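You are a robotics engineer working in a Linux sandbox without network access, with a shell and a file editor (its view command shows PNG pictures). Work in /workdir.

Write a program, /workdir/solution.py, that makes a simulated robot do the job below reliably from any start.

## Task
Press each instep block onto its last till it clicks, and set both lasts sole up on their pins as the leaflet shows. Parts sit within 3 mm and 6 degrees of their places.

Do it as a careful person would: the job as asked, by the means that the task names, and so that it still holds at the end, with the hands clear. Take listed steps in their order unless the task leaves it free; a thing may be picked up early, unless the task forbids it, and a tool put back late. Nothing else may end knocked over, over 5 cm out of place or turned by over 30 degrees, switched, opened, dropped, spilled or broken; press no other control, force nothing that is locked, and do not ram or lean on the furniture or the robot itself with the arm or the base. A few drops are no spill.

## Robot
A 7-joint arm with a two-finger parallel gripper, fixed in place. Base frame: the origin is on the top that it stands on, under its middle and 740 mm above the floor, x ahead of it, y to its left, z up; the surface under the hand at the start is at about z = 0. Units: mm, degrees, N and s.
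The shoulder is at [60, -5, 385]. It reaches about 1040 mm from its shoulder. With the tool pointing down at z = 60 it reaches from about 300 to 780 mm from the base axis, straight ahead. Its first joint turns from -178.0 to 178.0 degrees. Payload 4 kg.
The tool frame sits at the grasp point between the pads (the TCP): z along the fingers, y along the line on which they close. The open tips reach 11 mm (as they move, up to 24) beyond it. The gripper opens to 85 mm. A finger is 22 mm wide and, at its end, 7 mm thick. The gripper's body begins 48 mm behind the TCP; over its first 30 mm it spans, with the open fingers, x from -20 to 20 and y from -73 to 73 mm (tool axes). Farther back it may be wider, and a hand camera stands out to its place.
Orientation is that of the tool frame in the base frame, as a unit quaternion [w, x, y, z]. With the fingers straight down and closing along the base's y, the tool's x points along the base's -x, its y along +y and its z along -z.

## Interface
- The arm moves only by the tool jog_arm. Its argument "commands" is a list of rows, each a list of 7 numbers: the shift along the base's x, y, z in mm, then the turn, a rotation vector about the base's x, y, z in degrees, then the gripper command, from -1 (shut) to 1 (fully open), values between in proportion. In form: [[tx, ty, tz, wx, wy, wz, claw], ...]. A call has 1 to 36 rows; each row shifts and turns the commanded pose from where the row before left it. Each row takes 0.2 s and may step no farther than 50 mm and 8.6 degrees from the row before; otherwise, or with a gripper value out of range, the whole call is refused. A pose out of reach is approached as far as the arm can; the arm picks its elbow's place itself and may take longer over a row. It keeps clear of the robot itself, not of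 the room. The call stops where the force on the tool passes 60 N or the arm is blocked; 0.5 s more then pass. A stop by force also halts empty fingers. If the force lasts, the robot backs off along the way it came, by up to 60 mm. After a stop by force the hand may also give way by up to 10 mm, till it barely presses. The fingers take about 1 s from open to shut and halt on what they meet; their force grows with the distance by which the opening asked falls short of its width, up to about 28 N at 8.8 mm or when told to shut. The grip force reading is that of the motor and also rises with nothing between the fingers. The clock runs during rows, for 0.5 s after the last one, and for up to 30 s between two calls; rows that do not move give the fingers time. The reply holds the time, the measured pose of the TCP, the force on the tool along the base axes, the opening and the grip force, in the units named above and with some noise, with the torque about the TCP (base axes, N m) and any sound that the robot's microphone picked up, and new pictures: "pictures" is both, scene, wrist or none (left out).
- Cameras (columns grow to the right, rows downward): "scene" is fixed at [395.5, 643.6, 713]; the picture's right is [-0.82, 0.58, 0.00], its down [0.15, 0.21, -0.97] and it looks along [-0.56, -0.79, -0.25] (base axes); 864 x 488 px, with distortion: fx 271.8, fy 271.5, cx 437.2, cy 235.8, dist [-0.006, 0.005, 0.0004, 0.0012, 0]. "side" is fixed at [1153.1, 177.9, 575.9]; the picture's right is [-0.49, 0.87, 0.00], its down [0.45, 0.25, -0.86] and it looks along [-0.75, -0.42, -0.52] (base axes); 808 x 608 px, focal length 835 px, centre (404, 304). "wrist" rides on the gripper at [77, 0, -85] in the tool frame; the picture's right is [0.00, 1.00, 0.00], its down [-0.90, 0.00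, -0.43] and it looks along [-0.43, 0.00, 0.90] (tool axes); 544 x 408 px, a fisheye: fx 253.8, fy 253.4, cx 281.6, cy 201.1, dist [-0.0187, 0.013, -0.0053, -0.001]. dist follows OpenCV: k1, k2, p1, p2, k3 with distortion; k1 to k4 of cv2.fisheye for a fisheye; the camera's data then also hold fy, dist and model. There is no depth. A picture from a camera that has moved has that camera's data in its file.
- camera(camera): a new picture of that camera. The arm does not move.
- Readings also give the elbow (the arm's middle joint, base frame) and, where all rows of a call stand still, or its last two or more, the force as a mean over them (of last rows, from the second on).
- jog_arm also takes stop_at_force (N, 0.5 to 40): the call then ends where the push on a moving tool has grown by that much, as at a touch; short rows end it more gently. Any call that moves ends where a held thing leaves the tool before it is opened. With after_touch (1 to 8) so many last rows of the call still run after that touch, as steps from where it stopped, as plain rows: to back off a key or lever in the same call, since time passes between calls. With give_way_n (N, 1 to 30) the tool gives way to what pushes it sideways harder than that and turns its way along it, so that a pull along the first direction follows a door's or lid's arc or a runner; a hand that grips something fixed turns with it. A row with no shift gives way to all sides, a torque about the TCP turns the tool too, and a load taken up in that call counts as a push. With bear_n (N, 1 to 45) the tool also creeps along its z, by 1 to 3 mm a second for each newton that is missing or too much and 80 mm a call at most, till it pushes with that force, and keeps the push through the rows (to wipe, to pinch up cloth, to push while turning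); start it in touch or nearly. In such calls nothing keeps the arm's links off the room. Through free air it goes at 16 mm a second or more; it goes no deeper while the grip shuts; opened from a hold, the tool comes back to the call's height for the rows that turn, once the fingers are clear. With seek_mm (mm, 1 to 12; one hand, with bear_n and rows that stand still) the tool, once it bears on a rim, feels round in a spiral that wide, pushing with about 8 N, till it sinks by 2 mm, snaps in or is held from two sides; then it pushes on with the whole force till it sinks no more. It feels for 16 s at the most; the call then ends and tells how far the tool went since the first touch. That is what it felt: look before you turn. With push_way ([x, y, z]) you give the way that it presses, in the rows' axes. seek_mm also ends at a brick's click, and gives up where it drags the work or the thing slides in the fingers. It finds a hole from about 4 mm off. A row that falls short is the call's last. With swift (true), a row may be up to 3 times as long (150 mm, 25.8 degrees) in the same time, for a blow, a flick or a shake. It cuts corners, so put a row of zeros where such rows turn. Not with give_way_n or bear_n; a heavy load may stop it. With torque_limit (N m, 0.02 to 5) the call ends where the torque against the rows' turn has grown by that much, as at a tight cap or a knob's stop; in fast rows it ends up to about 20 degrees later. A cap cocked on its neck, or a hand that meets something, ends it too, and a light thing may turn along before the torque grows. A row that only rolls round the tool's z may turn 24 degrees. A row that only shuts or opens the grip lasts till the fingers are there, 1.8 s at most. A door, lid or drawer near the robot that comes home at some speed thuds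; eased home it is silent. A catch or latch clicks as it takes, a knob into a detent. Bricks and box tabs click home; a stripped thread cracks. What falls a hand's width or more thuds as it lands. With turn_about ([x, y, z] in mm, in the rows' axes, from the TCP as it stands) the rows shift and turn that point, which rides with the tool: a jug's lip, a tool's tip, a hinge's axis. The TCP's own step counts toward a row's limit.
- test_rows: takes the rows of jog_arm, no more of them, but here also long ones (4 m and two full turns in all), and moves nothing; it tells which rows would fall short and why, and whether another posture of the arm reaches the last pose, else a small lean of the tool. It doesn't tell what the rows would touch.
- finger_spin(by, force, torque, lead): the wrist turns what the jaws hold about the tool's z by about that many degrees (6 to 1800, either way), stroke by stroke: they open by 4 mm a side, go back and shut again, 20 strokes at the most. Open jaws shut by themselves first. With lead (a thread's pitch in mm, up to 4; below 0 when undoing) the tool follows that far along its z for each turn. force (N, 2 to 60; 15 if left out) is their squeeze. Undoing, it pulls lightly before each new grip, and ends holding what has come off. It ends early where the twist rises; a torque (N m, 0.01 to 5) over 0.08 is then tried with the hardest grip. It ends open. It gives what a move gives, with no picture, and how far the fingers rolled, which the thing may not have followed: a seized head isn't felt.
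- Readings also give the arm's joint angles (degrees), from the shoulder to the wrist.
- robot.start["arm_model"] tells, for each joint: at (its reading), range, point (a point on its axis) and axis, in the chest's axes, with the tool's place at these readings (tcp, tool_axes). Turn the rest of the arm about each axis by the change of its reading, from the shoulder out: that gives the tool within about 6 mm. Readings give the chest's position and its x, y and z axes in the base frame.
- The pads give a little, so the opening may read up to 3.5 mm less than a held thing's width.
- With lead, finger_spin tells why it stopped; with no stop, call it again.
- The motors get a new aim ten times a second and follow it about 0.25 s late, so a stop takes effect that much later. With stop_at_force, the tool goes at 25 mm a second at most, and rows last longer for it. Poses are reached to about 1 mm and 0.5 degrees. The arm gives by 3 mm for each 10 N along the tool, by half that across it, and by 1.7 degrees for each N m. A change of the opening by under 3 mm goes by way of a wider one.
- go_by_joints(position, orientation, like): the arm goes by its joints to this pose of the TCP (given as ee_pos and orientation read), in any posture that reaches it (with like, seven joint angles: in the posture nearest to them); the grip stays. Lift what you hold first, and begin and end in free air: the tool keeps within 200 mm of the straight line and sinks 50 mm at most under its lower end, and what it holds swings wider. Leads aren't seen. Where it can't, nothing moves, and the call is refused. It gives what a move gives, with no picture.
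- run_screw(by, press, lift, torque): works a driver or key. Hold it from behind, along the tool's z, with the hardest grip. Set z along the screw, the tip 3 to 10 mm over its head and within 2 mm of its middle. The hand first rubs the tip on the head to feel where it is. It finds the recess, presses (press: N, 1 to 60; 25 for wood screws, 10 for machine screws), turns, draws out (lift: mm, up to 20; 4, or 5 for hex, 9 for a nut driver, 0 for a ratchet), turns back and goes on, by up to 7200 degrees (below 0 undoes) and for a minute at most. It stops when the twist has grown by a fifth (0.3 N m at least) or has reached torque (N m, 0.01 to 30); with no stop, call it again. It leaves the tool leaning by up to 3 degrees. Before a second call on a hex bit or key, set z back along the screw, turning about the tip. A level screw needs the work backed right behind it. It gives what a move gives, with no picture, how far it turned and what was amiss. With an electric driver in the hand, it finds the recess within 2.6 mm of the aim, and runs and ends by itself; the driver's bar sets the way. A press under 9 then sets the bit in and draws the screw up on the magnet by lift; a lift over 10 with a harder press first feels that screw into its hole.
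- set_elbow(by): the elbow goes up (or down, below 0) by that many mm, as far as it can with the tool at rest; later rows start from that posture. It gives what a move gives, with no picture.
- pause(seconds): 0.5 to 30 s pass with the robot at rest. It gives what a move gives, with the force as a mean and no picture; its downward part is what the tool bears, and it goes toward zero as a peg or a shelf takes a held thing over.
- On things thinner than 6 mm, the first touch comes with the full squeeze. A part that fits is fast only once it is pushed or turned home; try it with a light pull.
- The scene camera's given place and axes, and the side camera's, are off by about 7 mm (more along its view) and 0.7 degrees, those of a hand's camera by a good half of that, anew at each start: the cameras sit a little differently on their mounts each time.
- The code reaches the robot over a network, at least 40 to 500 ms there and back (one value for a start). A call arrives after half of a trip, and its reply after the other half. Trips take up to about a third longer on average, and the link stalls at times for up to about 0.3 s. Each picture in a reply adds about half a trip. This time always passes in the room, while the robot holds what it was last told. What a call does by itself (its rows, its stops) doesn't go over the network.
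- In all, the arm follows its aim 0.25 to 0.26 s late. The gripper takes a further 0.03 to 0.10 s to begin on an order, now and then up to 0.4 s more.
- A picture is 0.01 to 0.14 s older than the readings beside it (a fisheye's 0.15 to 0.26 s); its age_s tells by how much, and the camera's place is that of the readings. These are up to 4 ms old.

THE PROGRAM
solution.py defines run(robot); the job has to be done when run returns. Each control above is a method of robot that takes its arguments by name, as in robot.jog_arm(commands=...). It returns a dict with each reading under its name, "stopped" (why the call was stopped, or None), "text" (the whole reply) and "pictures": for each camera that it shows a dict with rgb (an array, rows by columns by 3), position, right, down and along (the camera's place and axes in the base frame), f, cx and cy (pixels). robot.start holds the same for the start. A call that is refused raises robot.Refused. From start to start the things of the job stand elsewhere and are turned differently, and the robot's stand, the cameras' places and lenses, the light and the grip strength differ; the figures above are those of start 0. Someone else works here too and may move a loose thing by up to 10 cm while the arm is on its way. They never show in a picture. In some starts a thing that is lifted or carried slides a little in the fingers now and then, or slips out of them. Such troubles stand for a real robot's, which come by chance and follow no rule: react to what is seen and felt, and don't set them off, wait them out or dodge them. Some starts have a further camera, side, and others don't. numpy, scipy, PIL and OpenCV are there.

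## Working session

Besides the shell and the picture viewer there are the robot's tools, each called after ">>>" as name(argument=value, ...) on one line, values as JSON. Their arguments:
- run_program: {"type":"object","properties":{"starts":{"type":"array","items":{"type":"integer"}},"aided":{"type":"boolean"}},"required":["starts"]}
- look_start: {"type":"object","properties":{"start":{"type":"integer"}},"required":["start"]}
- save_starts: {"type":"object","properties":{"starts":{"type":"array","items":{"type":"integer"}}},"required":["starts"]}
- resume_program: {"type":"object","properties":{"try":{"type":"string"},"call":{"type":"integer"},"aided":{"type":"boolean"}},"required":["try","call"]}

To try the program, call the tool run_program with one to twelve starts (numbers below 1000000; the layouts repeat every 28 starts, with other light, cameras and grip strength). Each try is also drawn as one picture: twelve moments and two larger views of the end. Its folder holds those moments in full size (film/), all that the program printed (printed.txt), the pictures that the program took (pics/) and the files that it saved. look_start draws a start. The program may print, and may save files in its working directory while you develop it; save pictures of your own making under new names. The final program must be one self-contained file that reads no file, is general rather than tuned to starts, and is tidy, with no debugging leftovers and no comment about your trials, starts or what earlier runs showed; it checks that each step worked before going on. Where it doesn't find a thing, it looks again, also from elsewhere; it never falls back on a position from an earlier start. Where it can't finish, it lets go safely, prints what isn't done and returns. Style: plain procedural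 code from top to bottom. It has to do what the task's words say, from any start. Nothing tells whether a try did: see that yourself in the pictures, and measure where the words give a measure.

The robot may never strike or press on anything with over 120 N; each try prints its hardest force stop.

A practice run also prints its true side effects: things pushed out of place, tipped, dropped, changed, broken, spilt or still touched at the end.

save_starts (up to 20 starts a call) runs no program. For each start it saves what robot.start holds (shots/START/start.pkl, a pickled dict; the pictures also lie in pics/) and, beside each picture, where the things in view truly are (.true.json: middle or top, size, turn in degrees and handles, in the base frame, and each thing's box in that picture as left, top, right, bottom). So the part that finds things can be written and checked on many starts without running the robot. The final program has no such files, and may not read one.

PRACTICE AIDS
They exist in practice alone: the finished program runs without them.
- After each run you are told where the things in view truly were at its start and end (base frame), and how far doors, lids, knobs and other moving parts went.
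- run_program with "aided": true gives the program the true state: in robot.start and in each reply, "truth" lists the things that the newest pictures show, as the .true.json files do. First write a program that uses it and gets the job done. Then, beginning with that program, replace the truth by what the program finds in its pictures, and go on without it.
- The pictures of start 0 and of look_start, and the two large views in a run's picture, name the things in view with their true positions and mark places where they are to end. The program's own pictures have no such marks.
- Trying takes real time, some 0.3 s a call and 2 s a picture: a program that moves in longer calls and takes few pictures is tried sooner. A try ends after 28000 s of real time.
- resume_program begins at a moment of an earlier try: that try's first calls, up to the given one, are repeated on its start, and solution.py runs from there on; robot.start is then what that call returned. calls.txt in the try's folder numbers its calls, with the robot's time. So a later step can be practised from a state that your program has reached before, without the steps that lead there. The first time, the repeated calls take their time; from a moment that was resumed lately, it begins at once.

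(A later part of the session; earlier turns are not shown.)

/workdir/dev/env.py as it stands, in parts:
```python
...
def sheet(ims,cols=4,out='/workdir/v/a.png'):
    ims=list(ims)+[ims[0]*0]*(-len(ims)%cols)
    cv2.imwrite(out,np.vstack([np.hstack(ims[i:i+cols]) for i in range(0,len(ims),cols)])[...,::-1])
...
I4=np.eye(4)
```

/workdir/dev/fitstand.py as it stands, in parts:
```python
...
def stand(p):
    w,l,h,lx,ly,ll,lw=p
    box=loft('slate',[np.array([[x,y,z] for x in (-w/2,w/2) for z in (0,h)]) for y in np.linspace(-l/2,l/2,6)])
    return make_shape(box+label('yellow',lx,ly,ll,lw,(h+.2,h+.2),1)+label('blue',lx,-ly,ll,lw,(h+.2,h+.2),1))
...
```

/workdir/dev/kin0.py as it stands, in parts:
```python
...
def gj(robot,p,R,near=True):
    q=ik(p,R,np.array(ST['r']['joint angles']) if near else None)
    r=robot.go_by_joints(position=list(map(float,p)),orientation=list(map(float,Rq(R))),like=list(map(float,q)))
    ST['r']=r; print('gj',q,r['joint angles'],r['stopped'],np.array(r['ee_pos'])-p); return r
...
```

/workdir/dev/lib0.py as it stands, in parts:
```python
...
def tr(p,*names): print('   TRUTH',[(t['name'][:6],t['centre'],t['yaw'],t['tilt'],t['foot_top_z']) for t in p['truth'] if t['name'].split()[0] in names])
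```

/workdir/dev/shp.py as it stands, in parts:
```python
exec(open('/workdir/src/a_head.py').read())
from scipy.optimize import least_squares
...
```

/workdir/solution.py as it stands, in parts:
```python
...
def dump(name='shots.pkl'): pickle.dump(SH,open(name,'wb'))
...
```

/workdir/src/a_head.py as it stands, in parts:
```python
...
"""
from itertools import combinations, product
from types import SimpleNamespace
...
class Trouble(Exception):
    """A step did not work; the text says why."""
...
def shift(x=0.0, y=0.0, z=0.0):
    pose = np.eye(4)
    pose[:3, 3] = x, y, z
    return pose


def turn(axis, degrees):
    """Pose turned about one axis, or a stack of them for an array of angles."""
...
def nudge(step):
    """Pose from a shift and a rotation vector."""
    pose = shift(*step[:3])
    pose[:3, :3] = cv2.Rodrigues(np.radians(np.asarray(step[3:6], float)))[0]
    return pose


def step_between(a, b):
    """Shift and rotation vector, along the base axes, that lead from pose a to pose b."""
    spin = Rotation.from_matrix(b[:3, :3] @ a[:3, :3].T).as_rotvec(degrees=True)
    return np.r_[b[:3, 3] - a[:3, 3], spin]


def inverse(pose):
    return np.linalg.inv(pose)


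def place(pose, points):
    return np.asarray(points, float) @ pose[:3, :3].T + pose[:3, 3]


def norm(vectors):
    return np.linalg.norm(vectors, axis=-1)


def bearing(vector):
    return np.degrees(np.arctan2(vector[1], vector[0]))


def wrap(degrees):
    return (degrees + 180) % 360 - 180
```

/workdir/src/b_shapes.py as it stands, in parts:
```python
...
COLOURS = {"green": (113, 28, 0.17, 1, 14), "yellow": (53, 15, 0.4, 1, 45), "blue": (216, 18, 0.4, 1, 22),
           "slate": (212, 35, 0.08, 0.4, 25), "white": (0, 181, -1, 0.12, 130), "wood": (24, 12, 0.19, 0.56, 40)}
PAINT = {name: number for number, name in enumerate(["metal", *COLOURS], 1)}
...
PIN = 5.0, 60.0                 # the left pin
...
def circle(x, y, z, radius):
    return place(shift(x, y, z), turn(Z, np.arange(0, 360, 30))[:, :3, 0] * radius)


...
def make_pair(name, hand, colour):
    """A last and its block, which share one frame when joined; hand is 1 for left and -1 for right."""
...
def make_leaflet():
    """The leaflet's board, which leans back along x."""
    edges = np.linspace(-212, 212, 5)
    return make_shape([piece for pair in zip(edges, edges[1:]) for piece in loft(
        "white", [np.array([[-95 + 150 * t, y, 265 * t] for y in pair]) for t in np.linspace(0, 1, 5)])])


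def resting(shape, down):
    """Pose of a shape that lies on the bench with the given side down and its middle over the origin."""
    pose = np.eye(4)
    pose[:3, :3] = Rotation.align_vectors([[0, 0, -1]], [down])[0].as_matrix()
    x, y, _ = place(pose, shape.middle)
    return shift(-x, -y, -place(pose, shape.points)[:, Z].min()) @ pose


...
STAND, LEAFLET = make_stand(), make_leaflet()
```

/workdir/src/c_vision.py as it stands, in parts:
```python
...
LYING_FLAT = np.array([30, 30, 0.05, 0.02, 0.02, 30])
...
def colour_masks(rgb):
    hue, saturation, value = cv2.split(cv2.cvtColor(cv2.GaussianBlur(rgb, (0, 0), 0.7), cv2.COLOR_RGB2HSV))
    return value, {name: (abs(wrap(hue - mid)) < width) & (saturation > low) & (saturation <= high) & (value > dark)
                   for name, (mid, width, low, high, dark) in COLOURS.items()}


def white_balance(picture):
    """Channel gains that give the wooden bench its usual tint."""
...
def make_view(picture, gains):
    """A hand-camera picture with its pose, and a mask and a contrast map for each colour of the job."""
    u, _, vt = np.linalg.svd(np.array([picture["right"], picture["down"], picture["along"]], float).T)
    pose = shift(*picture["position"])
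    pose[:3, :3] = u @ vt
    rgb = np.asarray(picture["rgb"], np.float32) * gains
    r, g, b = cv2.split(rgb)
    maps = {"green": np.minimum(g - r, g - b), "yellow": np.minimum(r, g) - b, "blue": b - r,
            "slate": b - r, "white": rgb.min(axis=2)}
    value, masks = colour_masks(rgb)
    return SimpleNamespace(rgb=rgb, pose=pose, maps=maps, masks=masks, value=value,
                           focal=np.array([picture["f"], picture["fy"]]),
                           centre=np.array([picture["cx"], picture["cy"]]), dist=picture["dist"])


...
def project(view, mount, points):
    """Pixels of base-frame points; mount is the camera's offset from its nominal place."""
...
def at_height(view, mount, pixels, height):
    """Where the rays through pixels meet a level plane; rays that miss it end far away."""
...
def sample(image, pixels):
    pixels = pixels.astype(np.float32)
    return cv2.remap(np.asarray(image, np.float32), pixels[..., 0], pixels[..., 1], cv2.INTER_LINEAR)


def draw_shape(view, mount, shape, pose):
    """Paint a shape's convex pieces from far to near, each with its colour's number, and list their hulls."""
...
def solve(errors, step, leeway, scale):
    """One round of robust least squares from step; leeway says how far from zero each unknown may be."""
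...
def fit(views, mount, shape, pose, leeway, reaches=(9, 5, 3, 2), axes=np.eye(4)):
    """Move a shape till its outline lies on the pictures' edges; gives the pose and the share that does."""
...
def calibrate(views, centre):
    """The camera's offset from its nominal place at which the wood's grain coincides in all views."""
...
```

```bash
cd /workdir; cat > src/d_arm.py <<'E'
# ---------------------------------------------------------------- the arm and the room round it

cell = SimpleNamespace()        # what is known of the robot and the bench; filled in by set_up

DOWN = turn(Y, 180)             # the tool pointing straight down
CAMERA = shift(76.9, 0, -84.6) @ turn(Y, -25.4)     # in the tool's frame, z along its view
JOINTS = [(Z, 1), (Y, 1), (Z, -1), (Y, 1), (Z, -1), (Y, 1), (Z, -1)]
MESH, SPAN = 5, 1150            # cell size and half width of the maps of the bench
GRID = np.dstack([*np.mgrid[-SPAN:SPAN + 1:MESH, -SPAN:SPAN + 1:MESH][::-1], np.zeros((2 * SPAN // MESH + 1,) * 2)])
NO_LOAD = np.zeros((0, 3))


def lattice(*ranges):
    return np.array(list(product(*(np.linspace(low, high, (high - low) // 30 + 2) for low, high in ranges))))


def make_hand():
    """Points on the open fingers, the gripper's body and what is bolted to it, in the tool's frame."""
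    finger = np.r_[lattice((-11, 11), (24, 48), (-20, 19)), lattice((-14, 14), (40, 62), (-48, -25)),
                   lattice((-20, 20), (0, 71), (-78, -48))]
    return np.concatenate([finger, finger * [1, -1, 1], *(circle(0, 0, z, 46) for z in range(-290, -80, 40)),
                           lattice((55, 100), (-20, 20), (-120, -75)), lattice((-55, -40), (-25, 25), (-110, -65)),
                           lattice((50, 75), (-45, 45), (-160, -125))])


HAND = make_hand()


def joint_frames(postures):
    """Frames of the seven joints and of the tool, for an array of postures."""
    frames, frame = [], shift(*cell.shoulder)
    for k, (axis, sense) in enumerate(JOINTS):
        frame = frame @ turn(axis, sense * postures[..., k])
        frames.append(frame)
        if axis == Y:
            frame = frame @ shift(z=cell.links[k // 2])
    return np.stack([*frames, frame @ turn(Z, 180)], axis=-3)


def postures_for(pose):
    """Postures that reach a pose, with the elbow swung to either side and the wrist bent either way."""
    upper, fore, hand = cell.links
    wrist = place(pose, [0, 0, -hand]) - cell.shoulder
    reach = norm(wrist)
    if not 200 < reach < upper + fore - 1:
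        return np.zeros((0, 7))
    ahead = wrist / reach
    aside = np.cross(ahead, [0, 0, 1]) / norm(ahead[:2])
    along = (upper ** 2 - fore ** 2 + reach ** 2) / (2 * reach)
    swing = np.radians(np.arange(-70, 71, 10))[:, None]
    elbow = along * ahead + np.sqrt(upper ** 2 - along ** 2) * (np.cos(swing) * np.cross(aside, ahead)
                                                                + np.sin(swing) * aside)
    postures, frame = np.zeros((len(swing), 7)), np.eye(3)
    for k, link in ((0, elbow), (2, wrist - elbow), (4, pose[:3, Z])):
        x, y, z = (link[..., None, :] @ frame)[..., 0, :].T
        heading, bend = np.degrees([np.arctan2(y, x), np.arctan2(np.hypot(x, y), z)])
        postures[:, k], postures[:, k + 1] = JOINTS[k][1] * heading, bend
        frame = frame @ (turn(Z, heading) @ turn(Y, bend))[:, :3, :3]
    postures[:, 6] = -bearing((-pose[:3, X] @ frame).T)
    return wrap(np.r_[postures, postures * [1, 1, 1, 1, 1, -1, 1] + [0, 0, 0, 0, 180, 0, 180]])


def follow(postures, poses):
    """The postures passed when the arm is jogged through poses, always by the least joint motion."""
    track = []
    for pose in poses:
        for _ in range(2):
            frames = joint_frames(postures)
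            axes = np.stack([sense * frames[:, k, :3, axis] for k, (axis, sense) in enumerate(JOINTS)], axis=1)
            slopes = np.dstack([np.radians(np.cross(axes, frames[:, 7:, :3, 3] - frames[:, :7, :3, 3])), axes])
            square = slopes.transpose(0, 2, 1) @ slopes + 1e-4 * np.eye(6)
            postures = postures + (slopes @ np.linalg.solve(square, step_between(frames[:, 7], pose)[..., None]))[..., 0]
        track.append(postures)
    return np.array(track)


def in_between(poses, stride, degrees):
    """Poses along the straight lines through the given ones, no farther apart than stride and degrees."""
    filled = [poses[0]]
    for first, second in zip(poses, poses[1:]):
        step = step_between(first, second)
        count = int(max(norm(step[:3]) / stride, norm(step[3:]) / degrees)) + 1
        filled += [shift(*first[:3, 3]) @ nudge(step * k / count) @ shift(*-first[:3, 3]) @ first
                   for k in range(1, count + 1)]
    return np.array(filled)


def squares(points):
    return np.clip(np.round((points[..., :2] + SPAN) / MESH).astype(np.int32), 0, len(GRID) - 1)


def read_map(chart, points):
    index = squares(points)
    return chart[index[..., Y], index[..., X]]


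def disc(radius):
    return cv2.getStructuringElement(cv2.MORPH_ELLIPSE, (2 * round(radius / MESH) + 1,) * 2)


def height_map(shape, pose):
    heights, points = np.zeros(GRID.shape[:2], np.float32), place(pose, shape.points)
    for _, index in sorted(shape.pieces, key=lambda piece: points[piece[1], Z].max()):
        cv2.fillConvexPoly(heights, cv2.convexHull(squares(points[index])), max(float(points[index, Z].max()), 1))
    return heights


def note_footprint(shape, pose):
    """Mark the bench under a known thing, so that it is not taken for a strange one."""
    cell.wood |= cv2.dilate(height_map(shape, pose), disc(20)) > 0


def bench_map():
    """The bench: from the robot's foot to the wall behind the leaflet, and as long as wood was seen."""
    local = place(inverse(cell.stand), GRID)
    front, back = place(inverse(cell.stand), [[0, 0, 0], place(cell.leaflet, [115, 0, 0])])[:, X]
    strip = (local[..., X] > min(front, -60)) & (local[..., X] < back)
    right, left = np.percentile(local[strip & cell.wood, Y], [0.5, 99.5])
    return strip & (local[..., Y] > right) & (local[..., Y] < left), local[..., X] >= back


def map_room(*ignored):
    """Heights of all that stands in the way: widened a little for the hand at work, more under way and for the arm."""
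    heights = np.float32(480 * (norm(GRID[..., :2] - cell.shoulder[:2]) < 70))
    bench = heights == 0
    if cell.leaflet is not None:
        bench, wall = bench_map()
        strange = cv2.morphologyEx(np.uint8(bench & ~cell.wood), cv2.MORPH_OPEN, disc(15))
        heights = np.max([heights, 130 * strange, np.float32(2000) * wall, height_map(LEAFLET, cell.leaflet),
                          height_map(STAND, cell.stand)], axis=0)
    for part in cell.parts:
        if part.pose is not None and all(part is not other for other in (cell.held, *ignored)):
            heights = np.maximum(heights, height_map(part.shape, part.pose))
    tight, wide, arm = (cv2.dilate(heights, disc(radius)) for radius in (7, 25, 70))
    space = MESH * cv2.distanceTransform(np.uint8(bench & (heights == 0)), cv2.DIST_L2, 5)
    return SimpleNamespace(tight=tight, wide=wide, arm=arm, space=space)


def headroom(chart, poses, points):
    """Height above a map of each of the points, which ride on each of the poses."""
    moved = points @ np.swapaxes(poses[..., :3, :3], -1, -2) + poses[..., None, :3, 3]
    return moved[..., Z] - read_map(chart, moved)


def arm_headroom(room, frames):
    shares = np.linspace(0, 1, 6)[:, None]
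    forearm = frames[..., 3:4, :3, 3] * (1 - shares) + frames[..., 5:6, :3, 3] * shares
    return forearm[..., Z] - 60 - read_map(room.arm, forearm)


def raised(room, pose, load):
    """The pose, lifted till the hand and its load are well clear of everything."""
    return shift(z=np.clip(35 - headroom(room.wide, pose, np.r_[HAND, load]).min(), 0, 400)) @ pose


def plan_stroke(room, poses, load):
    """How hard it is for the arm to jog through poses, and the best posture for the first; or None."""
    if headroom(room.tight, np.array(poses), HAND).min() < 0 or not len(postures_for(poses[-1])):
        return None
    entry, leave = raised(room, poses[0], load), raised(room, poses[-1], load)
    path, postures = in_between([entry, *poses, leave], 50, 12), postures_for(entry)
    postures = postures[(abs(postures - cell.middle) < cell.swing - 6).all(axis=1)]
    if not len(postures) or headroom(room.tight, path, HAND).min() < 0:
        return None
    track = follow(postures, path)
    frames = joint_frames(track)
    margins = (cell.swing - abs(track - cell.middle)).min(axis=0)
    usable = (margins.min(axis=1) > 6) & (arm_headroom(room, frames).min(axis=(0, 2)) > 0)
    usable &= (norm(frames[:, :, 7, :3, 3] - path[:, None, :3, 3]).max(axis=0) < 3) & (abs(np.diff(track, axis=0)).max(axis=(0, 2)) < 35)
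    if not usable.any():
        return None
    strain = ((np.maximum(30 - margins, 0) ** 2).sum(axis=1) / 10 + abs(np.diff(track, axis=0)).sum(axis=(0, 2)) / 20
              + abs(postures[:, 2]) / 8 + abs(postures - cell.reading["joint angles"]).sum(axis=1) / 15)
    best = np.where(usable, strain, np.inf).argmin()
    return strain[best], follow(postures[[best]], in_between([entry, poses[0]], 50, 12))[-1, 0]


def choose(room, options, load=NO_LOAD, enough=8):
    """The best of the options (cost, strokes, tag) for the arm: its tag and the posture to begin in; or None."""
    found = []
    for cost, strokes, tag in sorted(options, key=lambda option: option[0]):
        plans = list(takewhile(bool, (plan_stroke(room, poses, load) for poses in strokes)))
        if len(plans) == len(strokes):
            found.append((cost + sum(strain for strain, _ in plans), tag, plans[0][1]))
        if len(found) == enough:
            break
    return min(found, key=lambda item: item[0])[1:] if found else None


def joint_line(postures, degrees):
    """Postures along the straight lines through the given ones, without the first."""
    return np.concatenate([np.linspace(a, b, int(abs(b - a).max() / degrees) + 2)[1:]
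                           for a, b in zip(postures, postures[1:])])


def route_cost(room, postures, load):
    """Length of a route, weighted for carrying a load high or away from bare wood, and its count of clashes."""
    line = joint_line(postures, 3)
    frames = joint_frames(line)
    tools = frames[:, 7]
    clashes = (headroom(room.wide, tools, np.r_[HAND, load]) < 15).sum() + (arm_headroom(room, frames) < -10).sum()
    way = norm(np.diff(tools[:, :3, 3], axis=0)) + 2 * norm(np.diff(line, axis=0))
    if len(load):
        way *= 1 + (tools[1:, Z, 3] / 200) ** 2 + 3 * np.maximum(1 - read_map(room.space, tools[1:, :3, 3]) / 60, 0)
    return way.sum() + (clashes > 0) * (1e5 + 100 * clashes), clashes


def find_route(room, start, goal, load):
    """Postures that lead from start to goal: the straight line in joint angles, bent where that pays."""
    route = np.linspace(start, goal, 4)
    cost, clashes = straight = route_cost(room, route, load)
    random = np.random.default_rng(0)
    for spread in [30, 12, 5] * 200 * bool(clashes or len(load)):
        change = spread * (random.random(7) < 0.4) * (random.normal(size=7) + random.normal(size=(2, 7)) / 2)
        bent = np.clip(route[1:3] + change, cell.middle - cell.swing + 8, cell.middle + cell.swing - 8)
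        trial = np.array([start, *bent, goal])
        score = route_cost(room, trial, load)
        if score[0] < cost:
            route, (cost, clashes) = trial, score
    if clashes:
        raise Trouble("no free way for the arm")
    return route if cost < 0.8 * straight[0] else np.array([start, goal])


E
cat > src/e_moves.py <<'E'
# ---------------------------------------------------------------- moving and looking

def command(control, **arguments):
    """Use one of the robot's controls, and notice if a held part has gone."""
    try:
        cell.reading = getattr(cell.robot, control)(**arguments)
    except cell.robot.Refused as refusal:
        raise Trouble(f"a move was refused: {refusal}") from None
    if cell.held and cell.reading["finger_gap"] < 20:
        part, cell.held = cell.held, None
        part.pose = shift(*tool_pose()[:2, 3]) @ resting(part.shape, part.rests[0])
        part.astray = True
        raise Trouble(f"the {part.name} slipped out of the fingers")
    return cell.reading


def heard(sound):
    return any(line.startswith("heard") and sound in line for line in cell.reading["text"].splitlines())


def tool_pose():
    pose = shift(*(cell.reading["ee_pos"] + cell.bias))
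    pose[:3, :3] = Rotation.from_quat(np.roll(cell.reading["orientation"], -1)).as_matrix()
    return pose


def load_points():
    return place(inverse(cell.grip), cell.held.shape.points[::5]) if cell.held else NO_LOAD


def still_rows(count):
    return [[0, 0, 0, 0, 0, 0, cell.claw]] * count


def jog(poses, stride=25, rest=2, **options):
    """Jog along straight lines through poses; tells whether something stopped the tool."""
    path = in_between([tool_pose(), *poses], stride, 7)
    rows = [[*step_between(a, b).tolist(), cell.claw] for a, b in zip(path, path[1:])] + still_rows(rest)
    return any(command("jog_arm", commands=rows[k:k + 36], **options)["stopped"] for k in range(0, len(rows), 36))


def glide(poses, stride=25, **options):
    """Jog through free air."""
    if jog(poses, stride, **options):
        raise Trouble(f"the hand was stopped: {cell.reading['stopped']}")


def settle_at(pose, stride=25, **options):
    """Jog to a pose and take out what is left of the error."""
    glide([pose], stride, **options)
    for _ in range(3):
        error = step_between(tool_pose(), pose)
        if norm(error[:3]) < 0.6 and norm(error[3:]) < 0.4:
            return
        glide([pose])
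    if norm(step_between(tool_pose(), pose)[:3]) > 3:
        raise Trouble("the hand fell short of its place")


def feel_down(depth, force):
    """Lower the tool slowly by up to depth; tells whether it met that force."""
    return jog([shift(z=-depth) @ tool_pose()], 2, 0, stop_at_force=force)


def set_fingers(opening):
    cell.claw = float(np.clip(opening / 42.5 - 1, -1, 1))
    command("jog_arm", commands=still_rows(7))


def lift_clear(room):
    clear = raised(room, tool_pose(), load_points())
    if clear[Z, 3] > tool_pose()[Z, 3] + 8:
        glide([clear], 15)


def go_to(pose, posture):
    """Rise clear, go by the joints to above the pose, and come down to it in the given posture."""
    room, load = map_room(), load_points()
    lift_clear(room)
    entry = raised(room, pose, load)
    start = follow(np.array([cell.reading["joint angles"]], float), [tool_pose()])[-1, 0]
    goal = follow(posture[None], in_between([pose, entry], 50, 12))[-1, 0]
    for stage in joint_line(find_route(room, start, goal, load), 50):
        tool = joint_frames(stage)[7]
        orientation = np.roll(Rotation.from_matrix(tool[:3, :3]).as_quat(), 1)
        if command("go_by_joints", position=tool[:3, 3].tolist(), orientation=orientation.tolist(),
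                   like=stage.tolist())["stopped"]:
            raise Trouble(f"the arm was stopped: {cell.reading['stopped']}")
    if entry[Z, 3] > pose[Z, 3] + 3:
        glide([pose], 15)


def note_wood(view):
    near = norm(GRID - view.pose[:3, 3]) < 2.4 * view.pose[Z, 3]
    cell.wood |= near & (sample(view.masks["wood"], project(view, cell.mount, GRID)) > 0.9)


def look():
    """Take a picture with the hand at rest; the camera's place also corrects the tool's reading."""
    picture = command("jog_arm", commands=still_rows(2), pictures="wrist")["pictures"]["wrist"]
    view = make_view(picture, cell.gains)
    cell.bias = cell.bias + view.pose[:3, 3] - (tool_pose() @ CAMERA)[:3, 3]
    note_wood(view)
    return view


def look_at(target, distance, side=None):
    """Look down at a point; side is the bearing that the hand should have, if that matters."""
    options = []
    for yaw, lean in product(range(0, 360, 30), (-45, -25, -10, 10, 30)):
        pose = shift(*target) @ turn(Z, yaw) @ DOWN @ turn(Y, lean) @ shift(z=-distance) @ inverse(CAMERA)
        options.append((abs(lean + 10) + (0 if side is None else 3 * abs(wrap(yaw - side))), [[pose]], pose))
    plan = choose(map_room(), options, enough=16)
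    if not plan:
        raise Trouble("no place to look from")
    go_to(*plan)
    return look()


E
python - <<'E'
import re
p='/workdir/src/a_head.py'; s=open(p).read()
s=s.replace("from itertools import combinations, product","from itertools import combinations, product, takewhile")
s=s.replace('''    spin = Rotation.from_matrix(b[:3, :3] @ a[:3, :3].T).as_rotvec(degrees=True)
    return np.r_[b[:3, 3] - a[:3, 3], spin]''','''    spin = Rotation.from_matrix(b[:3, :3] @ np.swapaxes(a[..., :3, :3], -1, -2)).as_rotvec(degrees=True)
    return np.concatenate([b[:3, 3] - a[..., :3, 3], spin], axis=-1)''')
open(p,'w').write(s)
E
cat > dev/t3.py <<'E'
exec(open('/workdir/dev/env.py').read())
s=start(0); am=s['arm_model']; cell.shoulder=np.array([60,0,384.8]); cell.links=norm(np.diff([*am['point'][1::2],am['tcp']],axis=0))
q=np.array(s['joint angles']); T=joint_frames(q)[7]; print(T)
Q=postures_for(T); print(Q[:15:2]); print(abs(joint_frames(Q)[:,7]-T).max())
t=time.time(); tr=follow(Q,in_between([T,shift(100,0,-200)@T@turn(Y,40)],50,12)); print(time.time()-t,tr.shape,len(HAND))
E
python dev/t3.py
```

```text
[[  -1.      0.      0.    506.21]
 [   0.      1.     -0.   -175.1 ]
 [  -0.     -0.     -1.    383.5 ]
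 [   0.      0.      0.      1.  ]]
[[  18.63   52.38   93.74   79.4   -53.25   99.37 -114.89]
 [  17.3    41.61   75.99   79.4   -40.14   88.81 -124.84]
 [   9.51   31.84   52.86   79.4   -25.21   80.96 -137.07]
 [  -8.72   25.35   19.94   79.4    -8.64   76.72 -151.2 ]
 [ -34.14   25.35  -19.94   79.4     8.63   76.72 -166.08]
 [ -52.36   31.84  -52.86   79.4    25.21   80.95  179.79]
 [ -60.16   41.61  -75.99   79.4    40.13   88.8   167.56]
 [ -61.48   52.38  -93.74   79.4    53.25   99.37  157.61]]
4.547473508864641e-13
0.017691612243652344 (6, 30, 7) 259
```

```bash
cd /workdir; python - <<'E'
p='/workdir/src/c_vision.py'; s=open(p).read()
s=s.replace('''    return value, {name: (abs(wrap(hue - mid)) < width) & (saturation > low) & (saturation <= high) & (value > dark)
                   for name, (mid, width, low, high, dark) in COLOURS.items()}''','''    masks = {name: (abs(wrap(hue - mid)) < width) & (saturation > low) & (saturation <= high) & (value > dark)
             for name, (mid, width, low, high, dark) in COLOURS.items()}
    masks["slate"] |= masks["grey"]
    return value, masks''')
s=s.replace('''    maps = {"green": np.minimum(g - r, g - b), "yellow": np.minimum(r, g) - b, "blue": b - r,
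            "slate": b - r, "white": rgb.min(axis=2)}''','''    maps = {"green": np.minimum(g - r, g - b), "yellow": np.minimum(r, g) - b, "blue": b - r, "slate": b - r}''')
open(p,'w').write(s)
p='/workdir/src/b_shapes.py'; s=open(p).read()
s=s.replace('"white": (0, 181, -1, 0.12, 130)','"grey": (0, 181, -1, 0.1, 40)').replace('''        "white", [np.array''','''        "grey", [np.array''').replace("np.linspace(0, 1, 5)])])","np.linspace(0, 1, 9)])])")
open(p,'w').write(s)
E
cat > src/f_find.py <<'E'
# ---------------------------------------------------------------- finding things

def blob_centres(mask):
    _, _, stats, centres = cv2.connectedComponentsWithStats(np.uint8(mask))
    return centres[1:][stats[1:, cv2.CC_STAT_AREA] >= 8]


def find_stand(views):
    """The stand's pose, guessed from a yellow and a blue label the right way apart; or None."""
    found = [(None, 0.6)]
    for view in views:
        labels = [at_height(view, cell.mount, blob_centres(view.masks[colour]), 12) for colour in ("yellow", "blue")]
        for left, right in product(*labels):
            if abs(norm(left - right) - 2 * PIN[1]) < 18 and norm(left - view.pose[:3, 3]) < 800:
                guess = shift(*(left + right)[:2] / 2) @ turn(Z, bearing(left - right) - 90) @ shift(x=28)
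                found.append(fit([view], cell.mount, STAND, guess, LYING_FLAT))
    return max(found, key=lambda item: item[1])[0]


def find_leaflet(views):
    """The pose behind the stand at which the leaflet's foot and sides part bright paper from wood; or None."""
    def rim(margin):
        foot = [[-95 + margin, y, max(1.8 * margin, 0)] for y in np.linspace(-190, 190, 12)]
        return np.array(foot + [[-95 + 150 * t, side * (212 - 1.5 * margin), 265 * t]
                                for side in (-1, 1) for t in np.linspace(0.05, 0.5, 6)])

    poses = np.array([cell.stand @ shift(x, y) @ turn(Z, yaw) for x in range(200, 480, 7)
                      for y in range(-240, 241, 10) for yaw in (-6, -3, 0, 3, 6)])
    paper, beside = (rim(margin) @ poses[:, :3, :3].transpose(0, 2, 1) + poses[:, None, :3, 3] for margin in (5, -5))
    contrast = 0
    for view in views:
        inside, outside = project(view, cell.mount, paper), project(view, cell.mount, beside)
        level = np.log(view.rgb.min(axis=2) + 20)
        step = np.clip(sample(level, inside) - sample(level, outside), 0, 0.35) / 0.35
        contrast = np.maximum(contrast, step * sample(view.masks["wood"], outside))
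    scores = contrast.mean(axis=1)
    cell.debug = scores.max()
    return poses[scores.argmax()] if scores.max() > 0.7 else None


def look_round():
    """Draw the hand in high above the bench and turn about the base till the stand and the leaflet are seen."""
    views = [look()]
    heading = bearing(tool_pose()[:3, 3] - cell.shoulder)
    for roll in np.array([-90, 90]) * np.sign(cell.reading["joint angles"][6] + 1e-3):
        for sweep in (0, 45, -45, 90, -90):
            pose = shift(*cell.shoulder[:2]) @ turn(Z, heading + sweep) @ shift(310, 0, 430) @ turn(Z, roll) @ DOWN
            plan = choose(map_room(), [(0, [[pose]], pose)])
            if not plan:
                continue
            go_to(*plan)
            views.append(look())
            cell.stand = find_stand(views)
            if cell.stand is not None:
                cell.leaflet = find_leaflet(views)
            if cell.leaflet is not None:
                note_footprint(STAND, cell.stand)
                note_footprint(LEAFLET, cell.leaflet)
                return
    raise Trouble("the stand and the leaflet were not found")


def measure_stand():
    """Look at the stand from all round, to learn how the camera sits on the hand and just where the pins are."""
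    views, heading = [], bearing(cell.stand[:, X])
    for k, side in enumerate(np.r_[0:360:60, 30:390:60]):
        views.append(look_at(place(cell.stand, [20, 0, 0]), (270, 400)[k % 2], heading + side))
        mount = calibrate(views, cell.stand[:3, 3]) if k >= 5 else None
        if mount is not None:
            pose, support = fit(views, mount, STAND, cell.stand, LYING_FLAT, (14, 7, 3, 2, 2))
            print("stand", step_between(np.eye(4), mount), pose[:2, 3], bearing(pose[:, X]), support)
            if support > 0.5:
                cell.mount, cell.stand = mount, pose
                return
    raise Trouble("the stand could not be measured")


E
cat > src/g_task.py <<'E'
def set_up(robot):
    model, chest = robot.start["arm_model"], np.array(robot.start["chest position"])
    low, high = np.array(model["range"]).T
    cell.robot, cell.reading, cell.bias, cell.claw = robot, robot.start, np.zeros(3), 1.0
    cell.shoulder = chest + [*model["point"][0][:2], 0]
    cell.links = norm(np.diff([*model["point"][1::2], model["tcp"]], axis=0))
    cell.middle, cell.swing = (low + high) / 2, (high - low) / 2
    cell.gains, cell.mount = white_balance(robot.start["pictures"]["wrist"]), np.eye(4)
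    cell.wood = np.zeros(GRID.shape[:2], bool)
    cell.stand = cell.leaflet = cell.held = cell.grip = None
    cell.pairs = [make_pair("left", 1, "yellow"), make_pair("right", -1, "blue")]
    cell.parts = [part for pair in cell.pairs for part in (pair.last, pair.block)]


def run(robot):
    set_up(robot)
    try:
        look_round()
        print(cell.debug, place(inverse(cell.stand), cell.leaflet[:3, 3]))
        measure_stand()
        for y in (330, 0, -330):
            look_at(place(cell.stand, [60, y, 0]), 500)
    except Trouble as trouble:
        print(trouble)
E
cat > dev/logtail.py <<'E'


# ---- development only: record every call
_run = run
def run(robot):
    import pickle, time, traceback, zlib
    np.set_printoptions(precision=2, suppress=True, linewidth=170)
    log = [("start", {}, robot.start)]
    class Proxy:
        start, Refused = robot.start, robot.Refused
        def __getattr__(self, name):
            def call(**k):
                try: r = getattr(robot, name)(**k)
                except robot.Refused as e:
                    log.append((name, k, str(e))); raise
                log.append((name, k, r)); cell.calls = len(log) - 1
                return r
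            return call
    t = time.process_time()
    try: _run(Proxy())
    except Exception: print(traceback.format_exc())
    finally:
        pickle.dump(log, open("log.pkl", "wb"))
        print("calls", len(log) - 1, "pics", sum(1 for _, k, _ in log if k.get("pictures")), "cpu %.0f" % (time.process_time() - t), "sim", cell.reading["time_s"])
E
cat > dev/mk.sh <<'E'
#!/bin/sh
# sh dev/mk.sh [final]
cd /workdir; cat src/[a-z]_*.py > solution.py; [ "$1" = final ] || cat dev/logtail.py >> solution.py; python -m py_compile solution.py && wc -l solution.py
E
sh dev/mk.sh
```

```text
907 solution.py
```

>>> run_program(starts=[0,1], aided=true)

```text
start 0: the program ran to its end; ended at 106 s after 41 calls; force stops 0; side effects: none; picture: runs/017_start0/film.png
truly, at the start (base frame, mm): left last middle [606.0, -241.0, 34.0], turned 42.0 degrees; right last middle [76.0, -513.0, 34.0], turned 45.0 degrees; yellow instep block middle [346.0, -360.0, 16.0], turned -105.0 degrees; blue instep block middle [747.0, -210.0, 16.0], turned -176.0 degrees
truly, at the end (base frame, mm): left last middle [606.0, -241.0, 34.0], turned 42.0 degrees; right last middle [76.0, -513.0, 34.0], turned 45.0 degrees; yellow instep block middle [346.0, -360.0, 16.0], turned -105.0 degrees; blue instep block middle [747.0, -210.0, 16.0], turned -176.0 degrees
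0.75 [277.  70.   0.]
stand [-2.75  1.47 -1.34 -0.16  0.31 -0.2 ] [ 354.75 -249.36] -89.78734034739175 0.8601823708206687
calls 41 pics 11 cpu 10 sim 106.2

start 1: the program ran to its end; ended at 103 s after 37 calls; force stops 0; side effects: none; picture: runs/017_start1/film.png
truly, at the start (base frame, mm): left last middle [525.0, 200.0, 34.0], turned 69.0 degrees; right last middle [333.0, -152.0, 34.0], turned -62.0 degrees; yellow instep block middle [168.0, -240.0, 16.0], turned -115.0 degrees; blue instep block middle [511.0, 19.0, 16.0], turned 137.0 degrees; last leaflet middle [555.0, -192.0, 133.0], turned -134.0 degrees
truly, at the end (base frame, mm): left last middle [525.0, 200.0, 34.0], turned 69.0 degrees; right last middle [333.0, -152.0, 34.0], turned -62.0 degrees; yellow instep block middle [168.0, -240.0, 16.0], turned -115.0 degrees; blue instep block middle [511.0, 19.0, 16.0], turned 137.0 degrees
1.0 [326. -50.   0.]
stand [ 2.03 -1.08  1.84 -0.3  -0.05 -0.26] [358.23  74.08] -44.658357121450074 0.8137154554759468
calls 37 pics 11 cpu 10 sim 102.7
```

```bash
cd /workdir; cat >> dev/env.py <<'E'
def rundir(run,k=None):
    return sorted(glob.glob(f'/workdir/runs/{run:03d}_start'+('*' if k is None else str(k))))[0]
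def load(run,k=None): return pickle.load(open(rundir(run,k)+'/log.pkl','rb'))
def logviews(log):
    g=white_balance(log[0][2]['pictures']['wrist']); out=[]
    for i,(n,k,r) in enumerate(log):
        if k.get('pictures') and not isinstance(r,str):
            v=make_view(r['pictures']['wrist'],g); v.call=i; v.reply=r; out.append(v)
    return out
def plain(v,items=(),mount=I4,txt=''):
    im=v.rgb.clip(0,255).astype(np.uint8).copy()
    for shape,pose in items:
        c=draw_shape(v,mount,shape,pose)[0]; cv2.drawContours(im,cv2.findContours(c,cv2.RETR_EXTERNAL,cv2.CHAIN_APPROX_NONE)[0],-1,(255,0,255),1)
    cv2.putText(im,f'{getattr(v,"call","")} {txt}',(3,18),0,.6,(255,255,0),2); return im
class Replay:
    class Refused(Exception): pass
    def __init__(s,log,upto=None): s.log=log; s.start=log[0][2]; s.i=0; s.upto=upto or len(log)-1
    def __getattr__(s,name):
        def call(**k):
            s.i+=1
            if s.i>s.upto: raise KeyboardInterrupt('end of log')
            n,kk,r=s.log[s.i]; cell.calls=s.i
            if n!=name or bool(kk.get('pictures'))!=bool(k.get('pictures')): raise KeyboardInterrupt(f'diverged at {s.i}')
            if isinstance(r,str): raise s.Refused(r)
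            return r
        return call
E
python - <<'E'
exec(open('/workdir/dev/env.py').read())
log=load(17,0); run(Replay(log))
V=logviews(log)
sheet([plain(v,[(STAND,cell.stand),(LEAFLET,cell.leaflet)],cell.mount) for v in V],4)
E
```

```text
0.75 [277.  70.   0.]
stand [-2.75  1.47 -1.34 -0.16  0.31 -0.2 ] [ 354.75 -249.36] -89.78734034739175 0.8601823708206687
```

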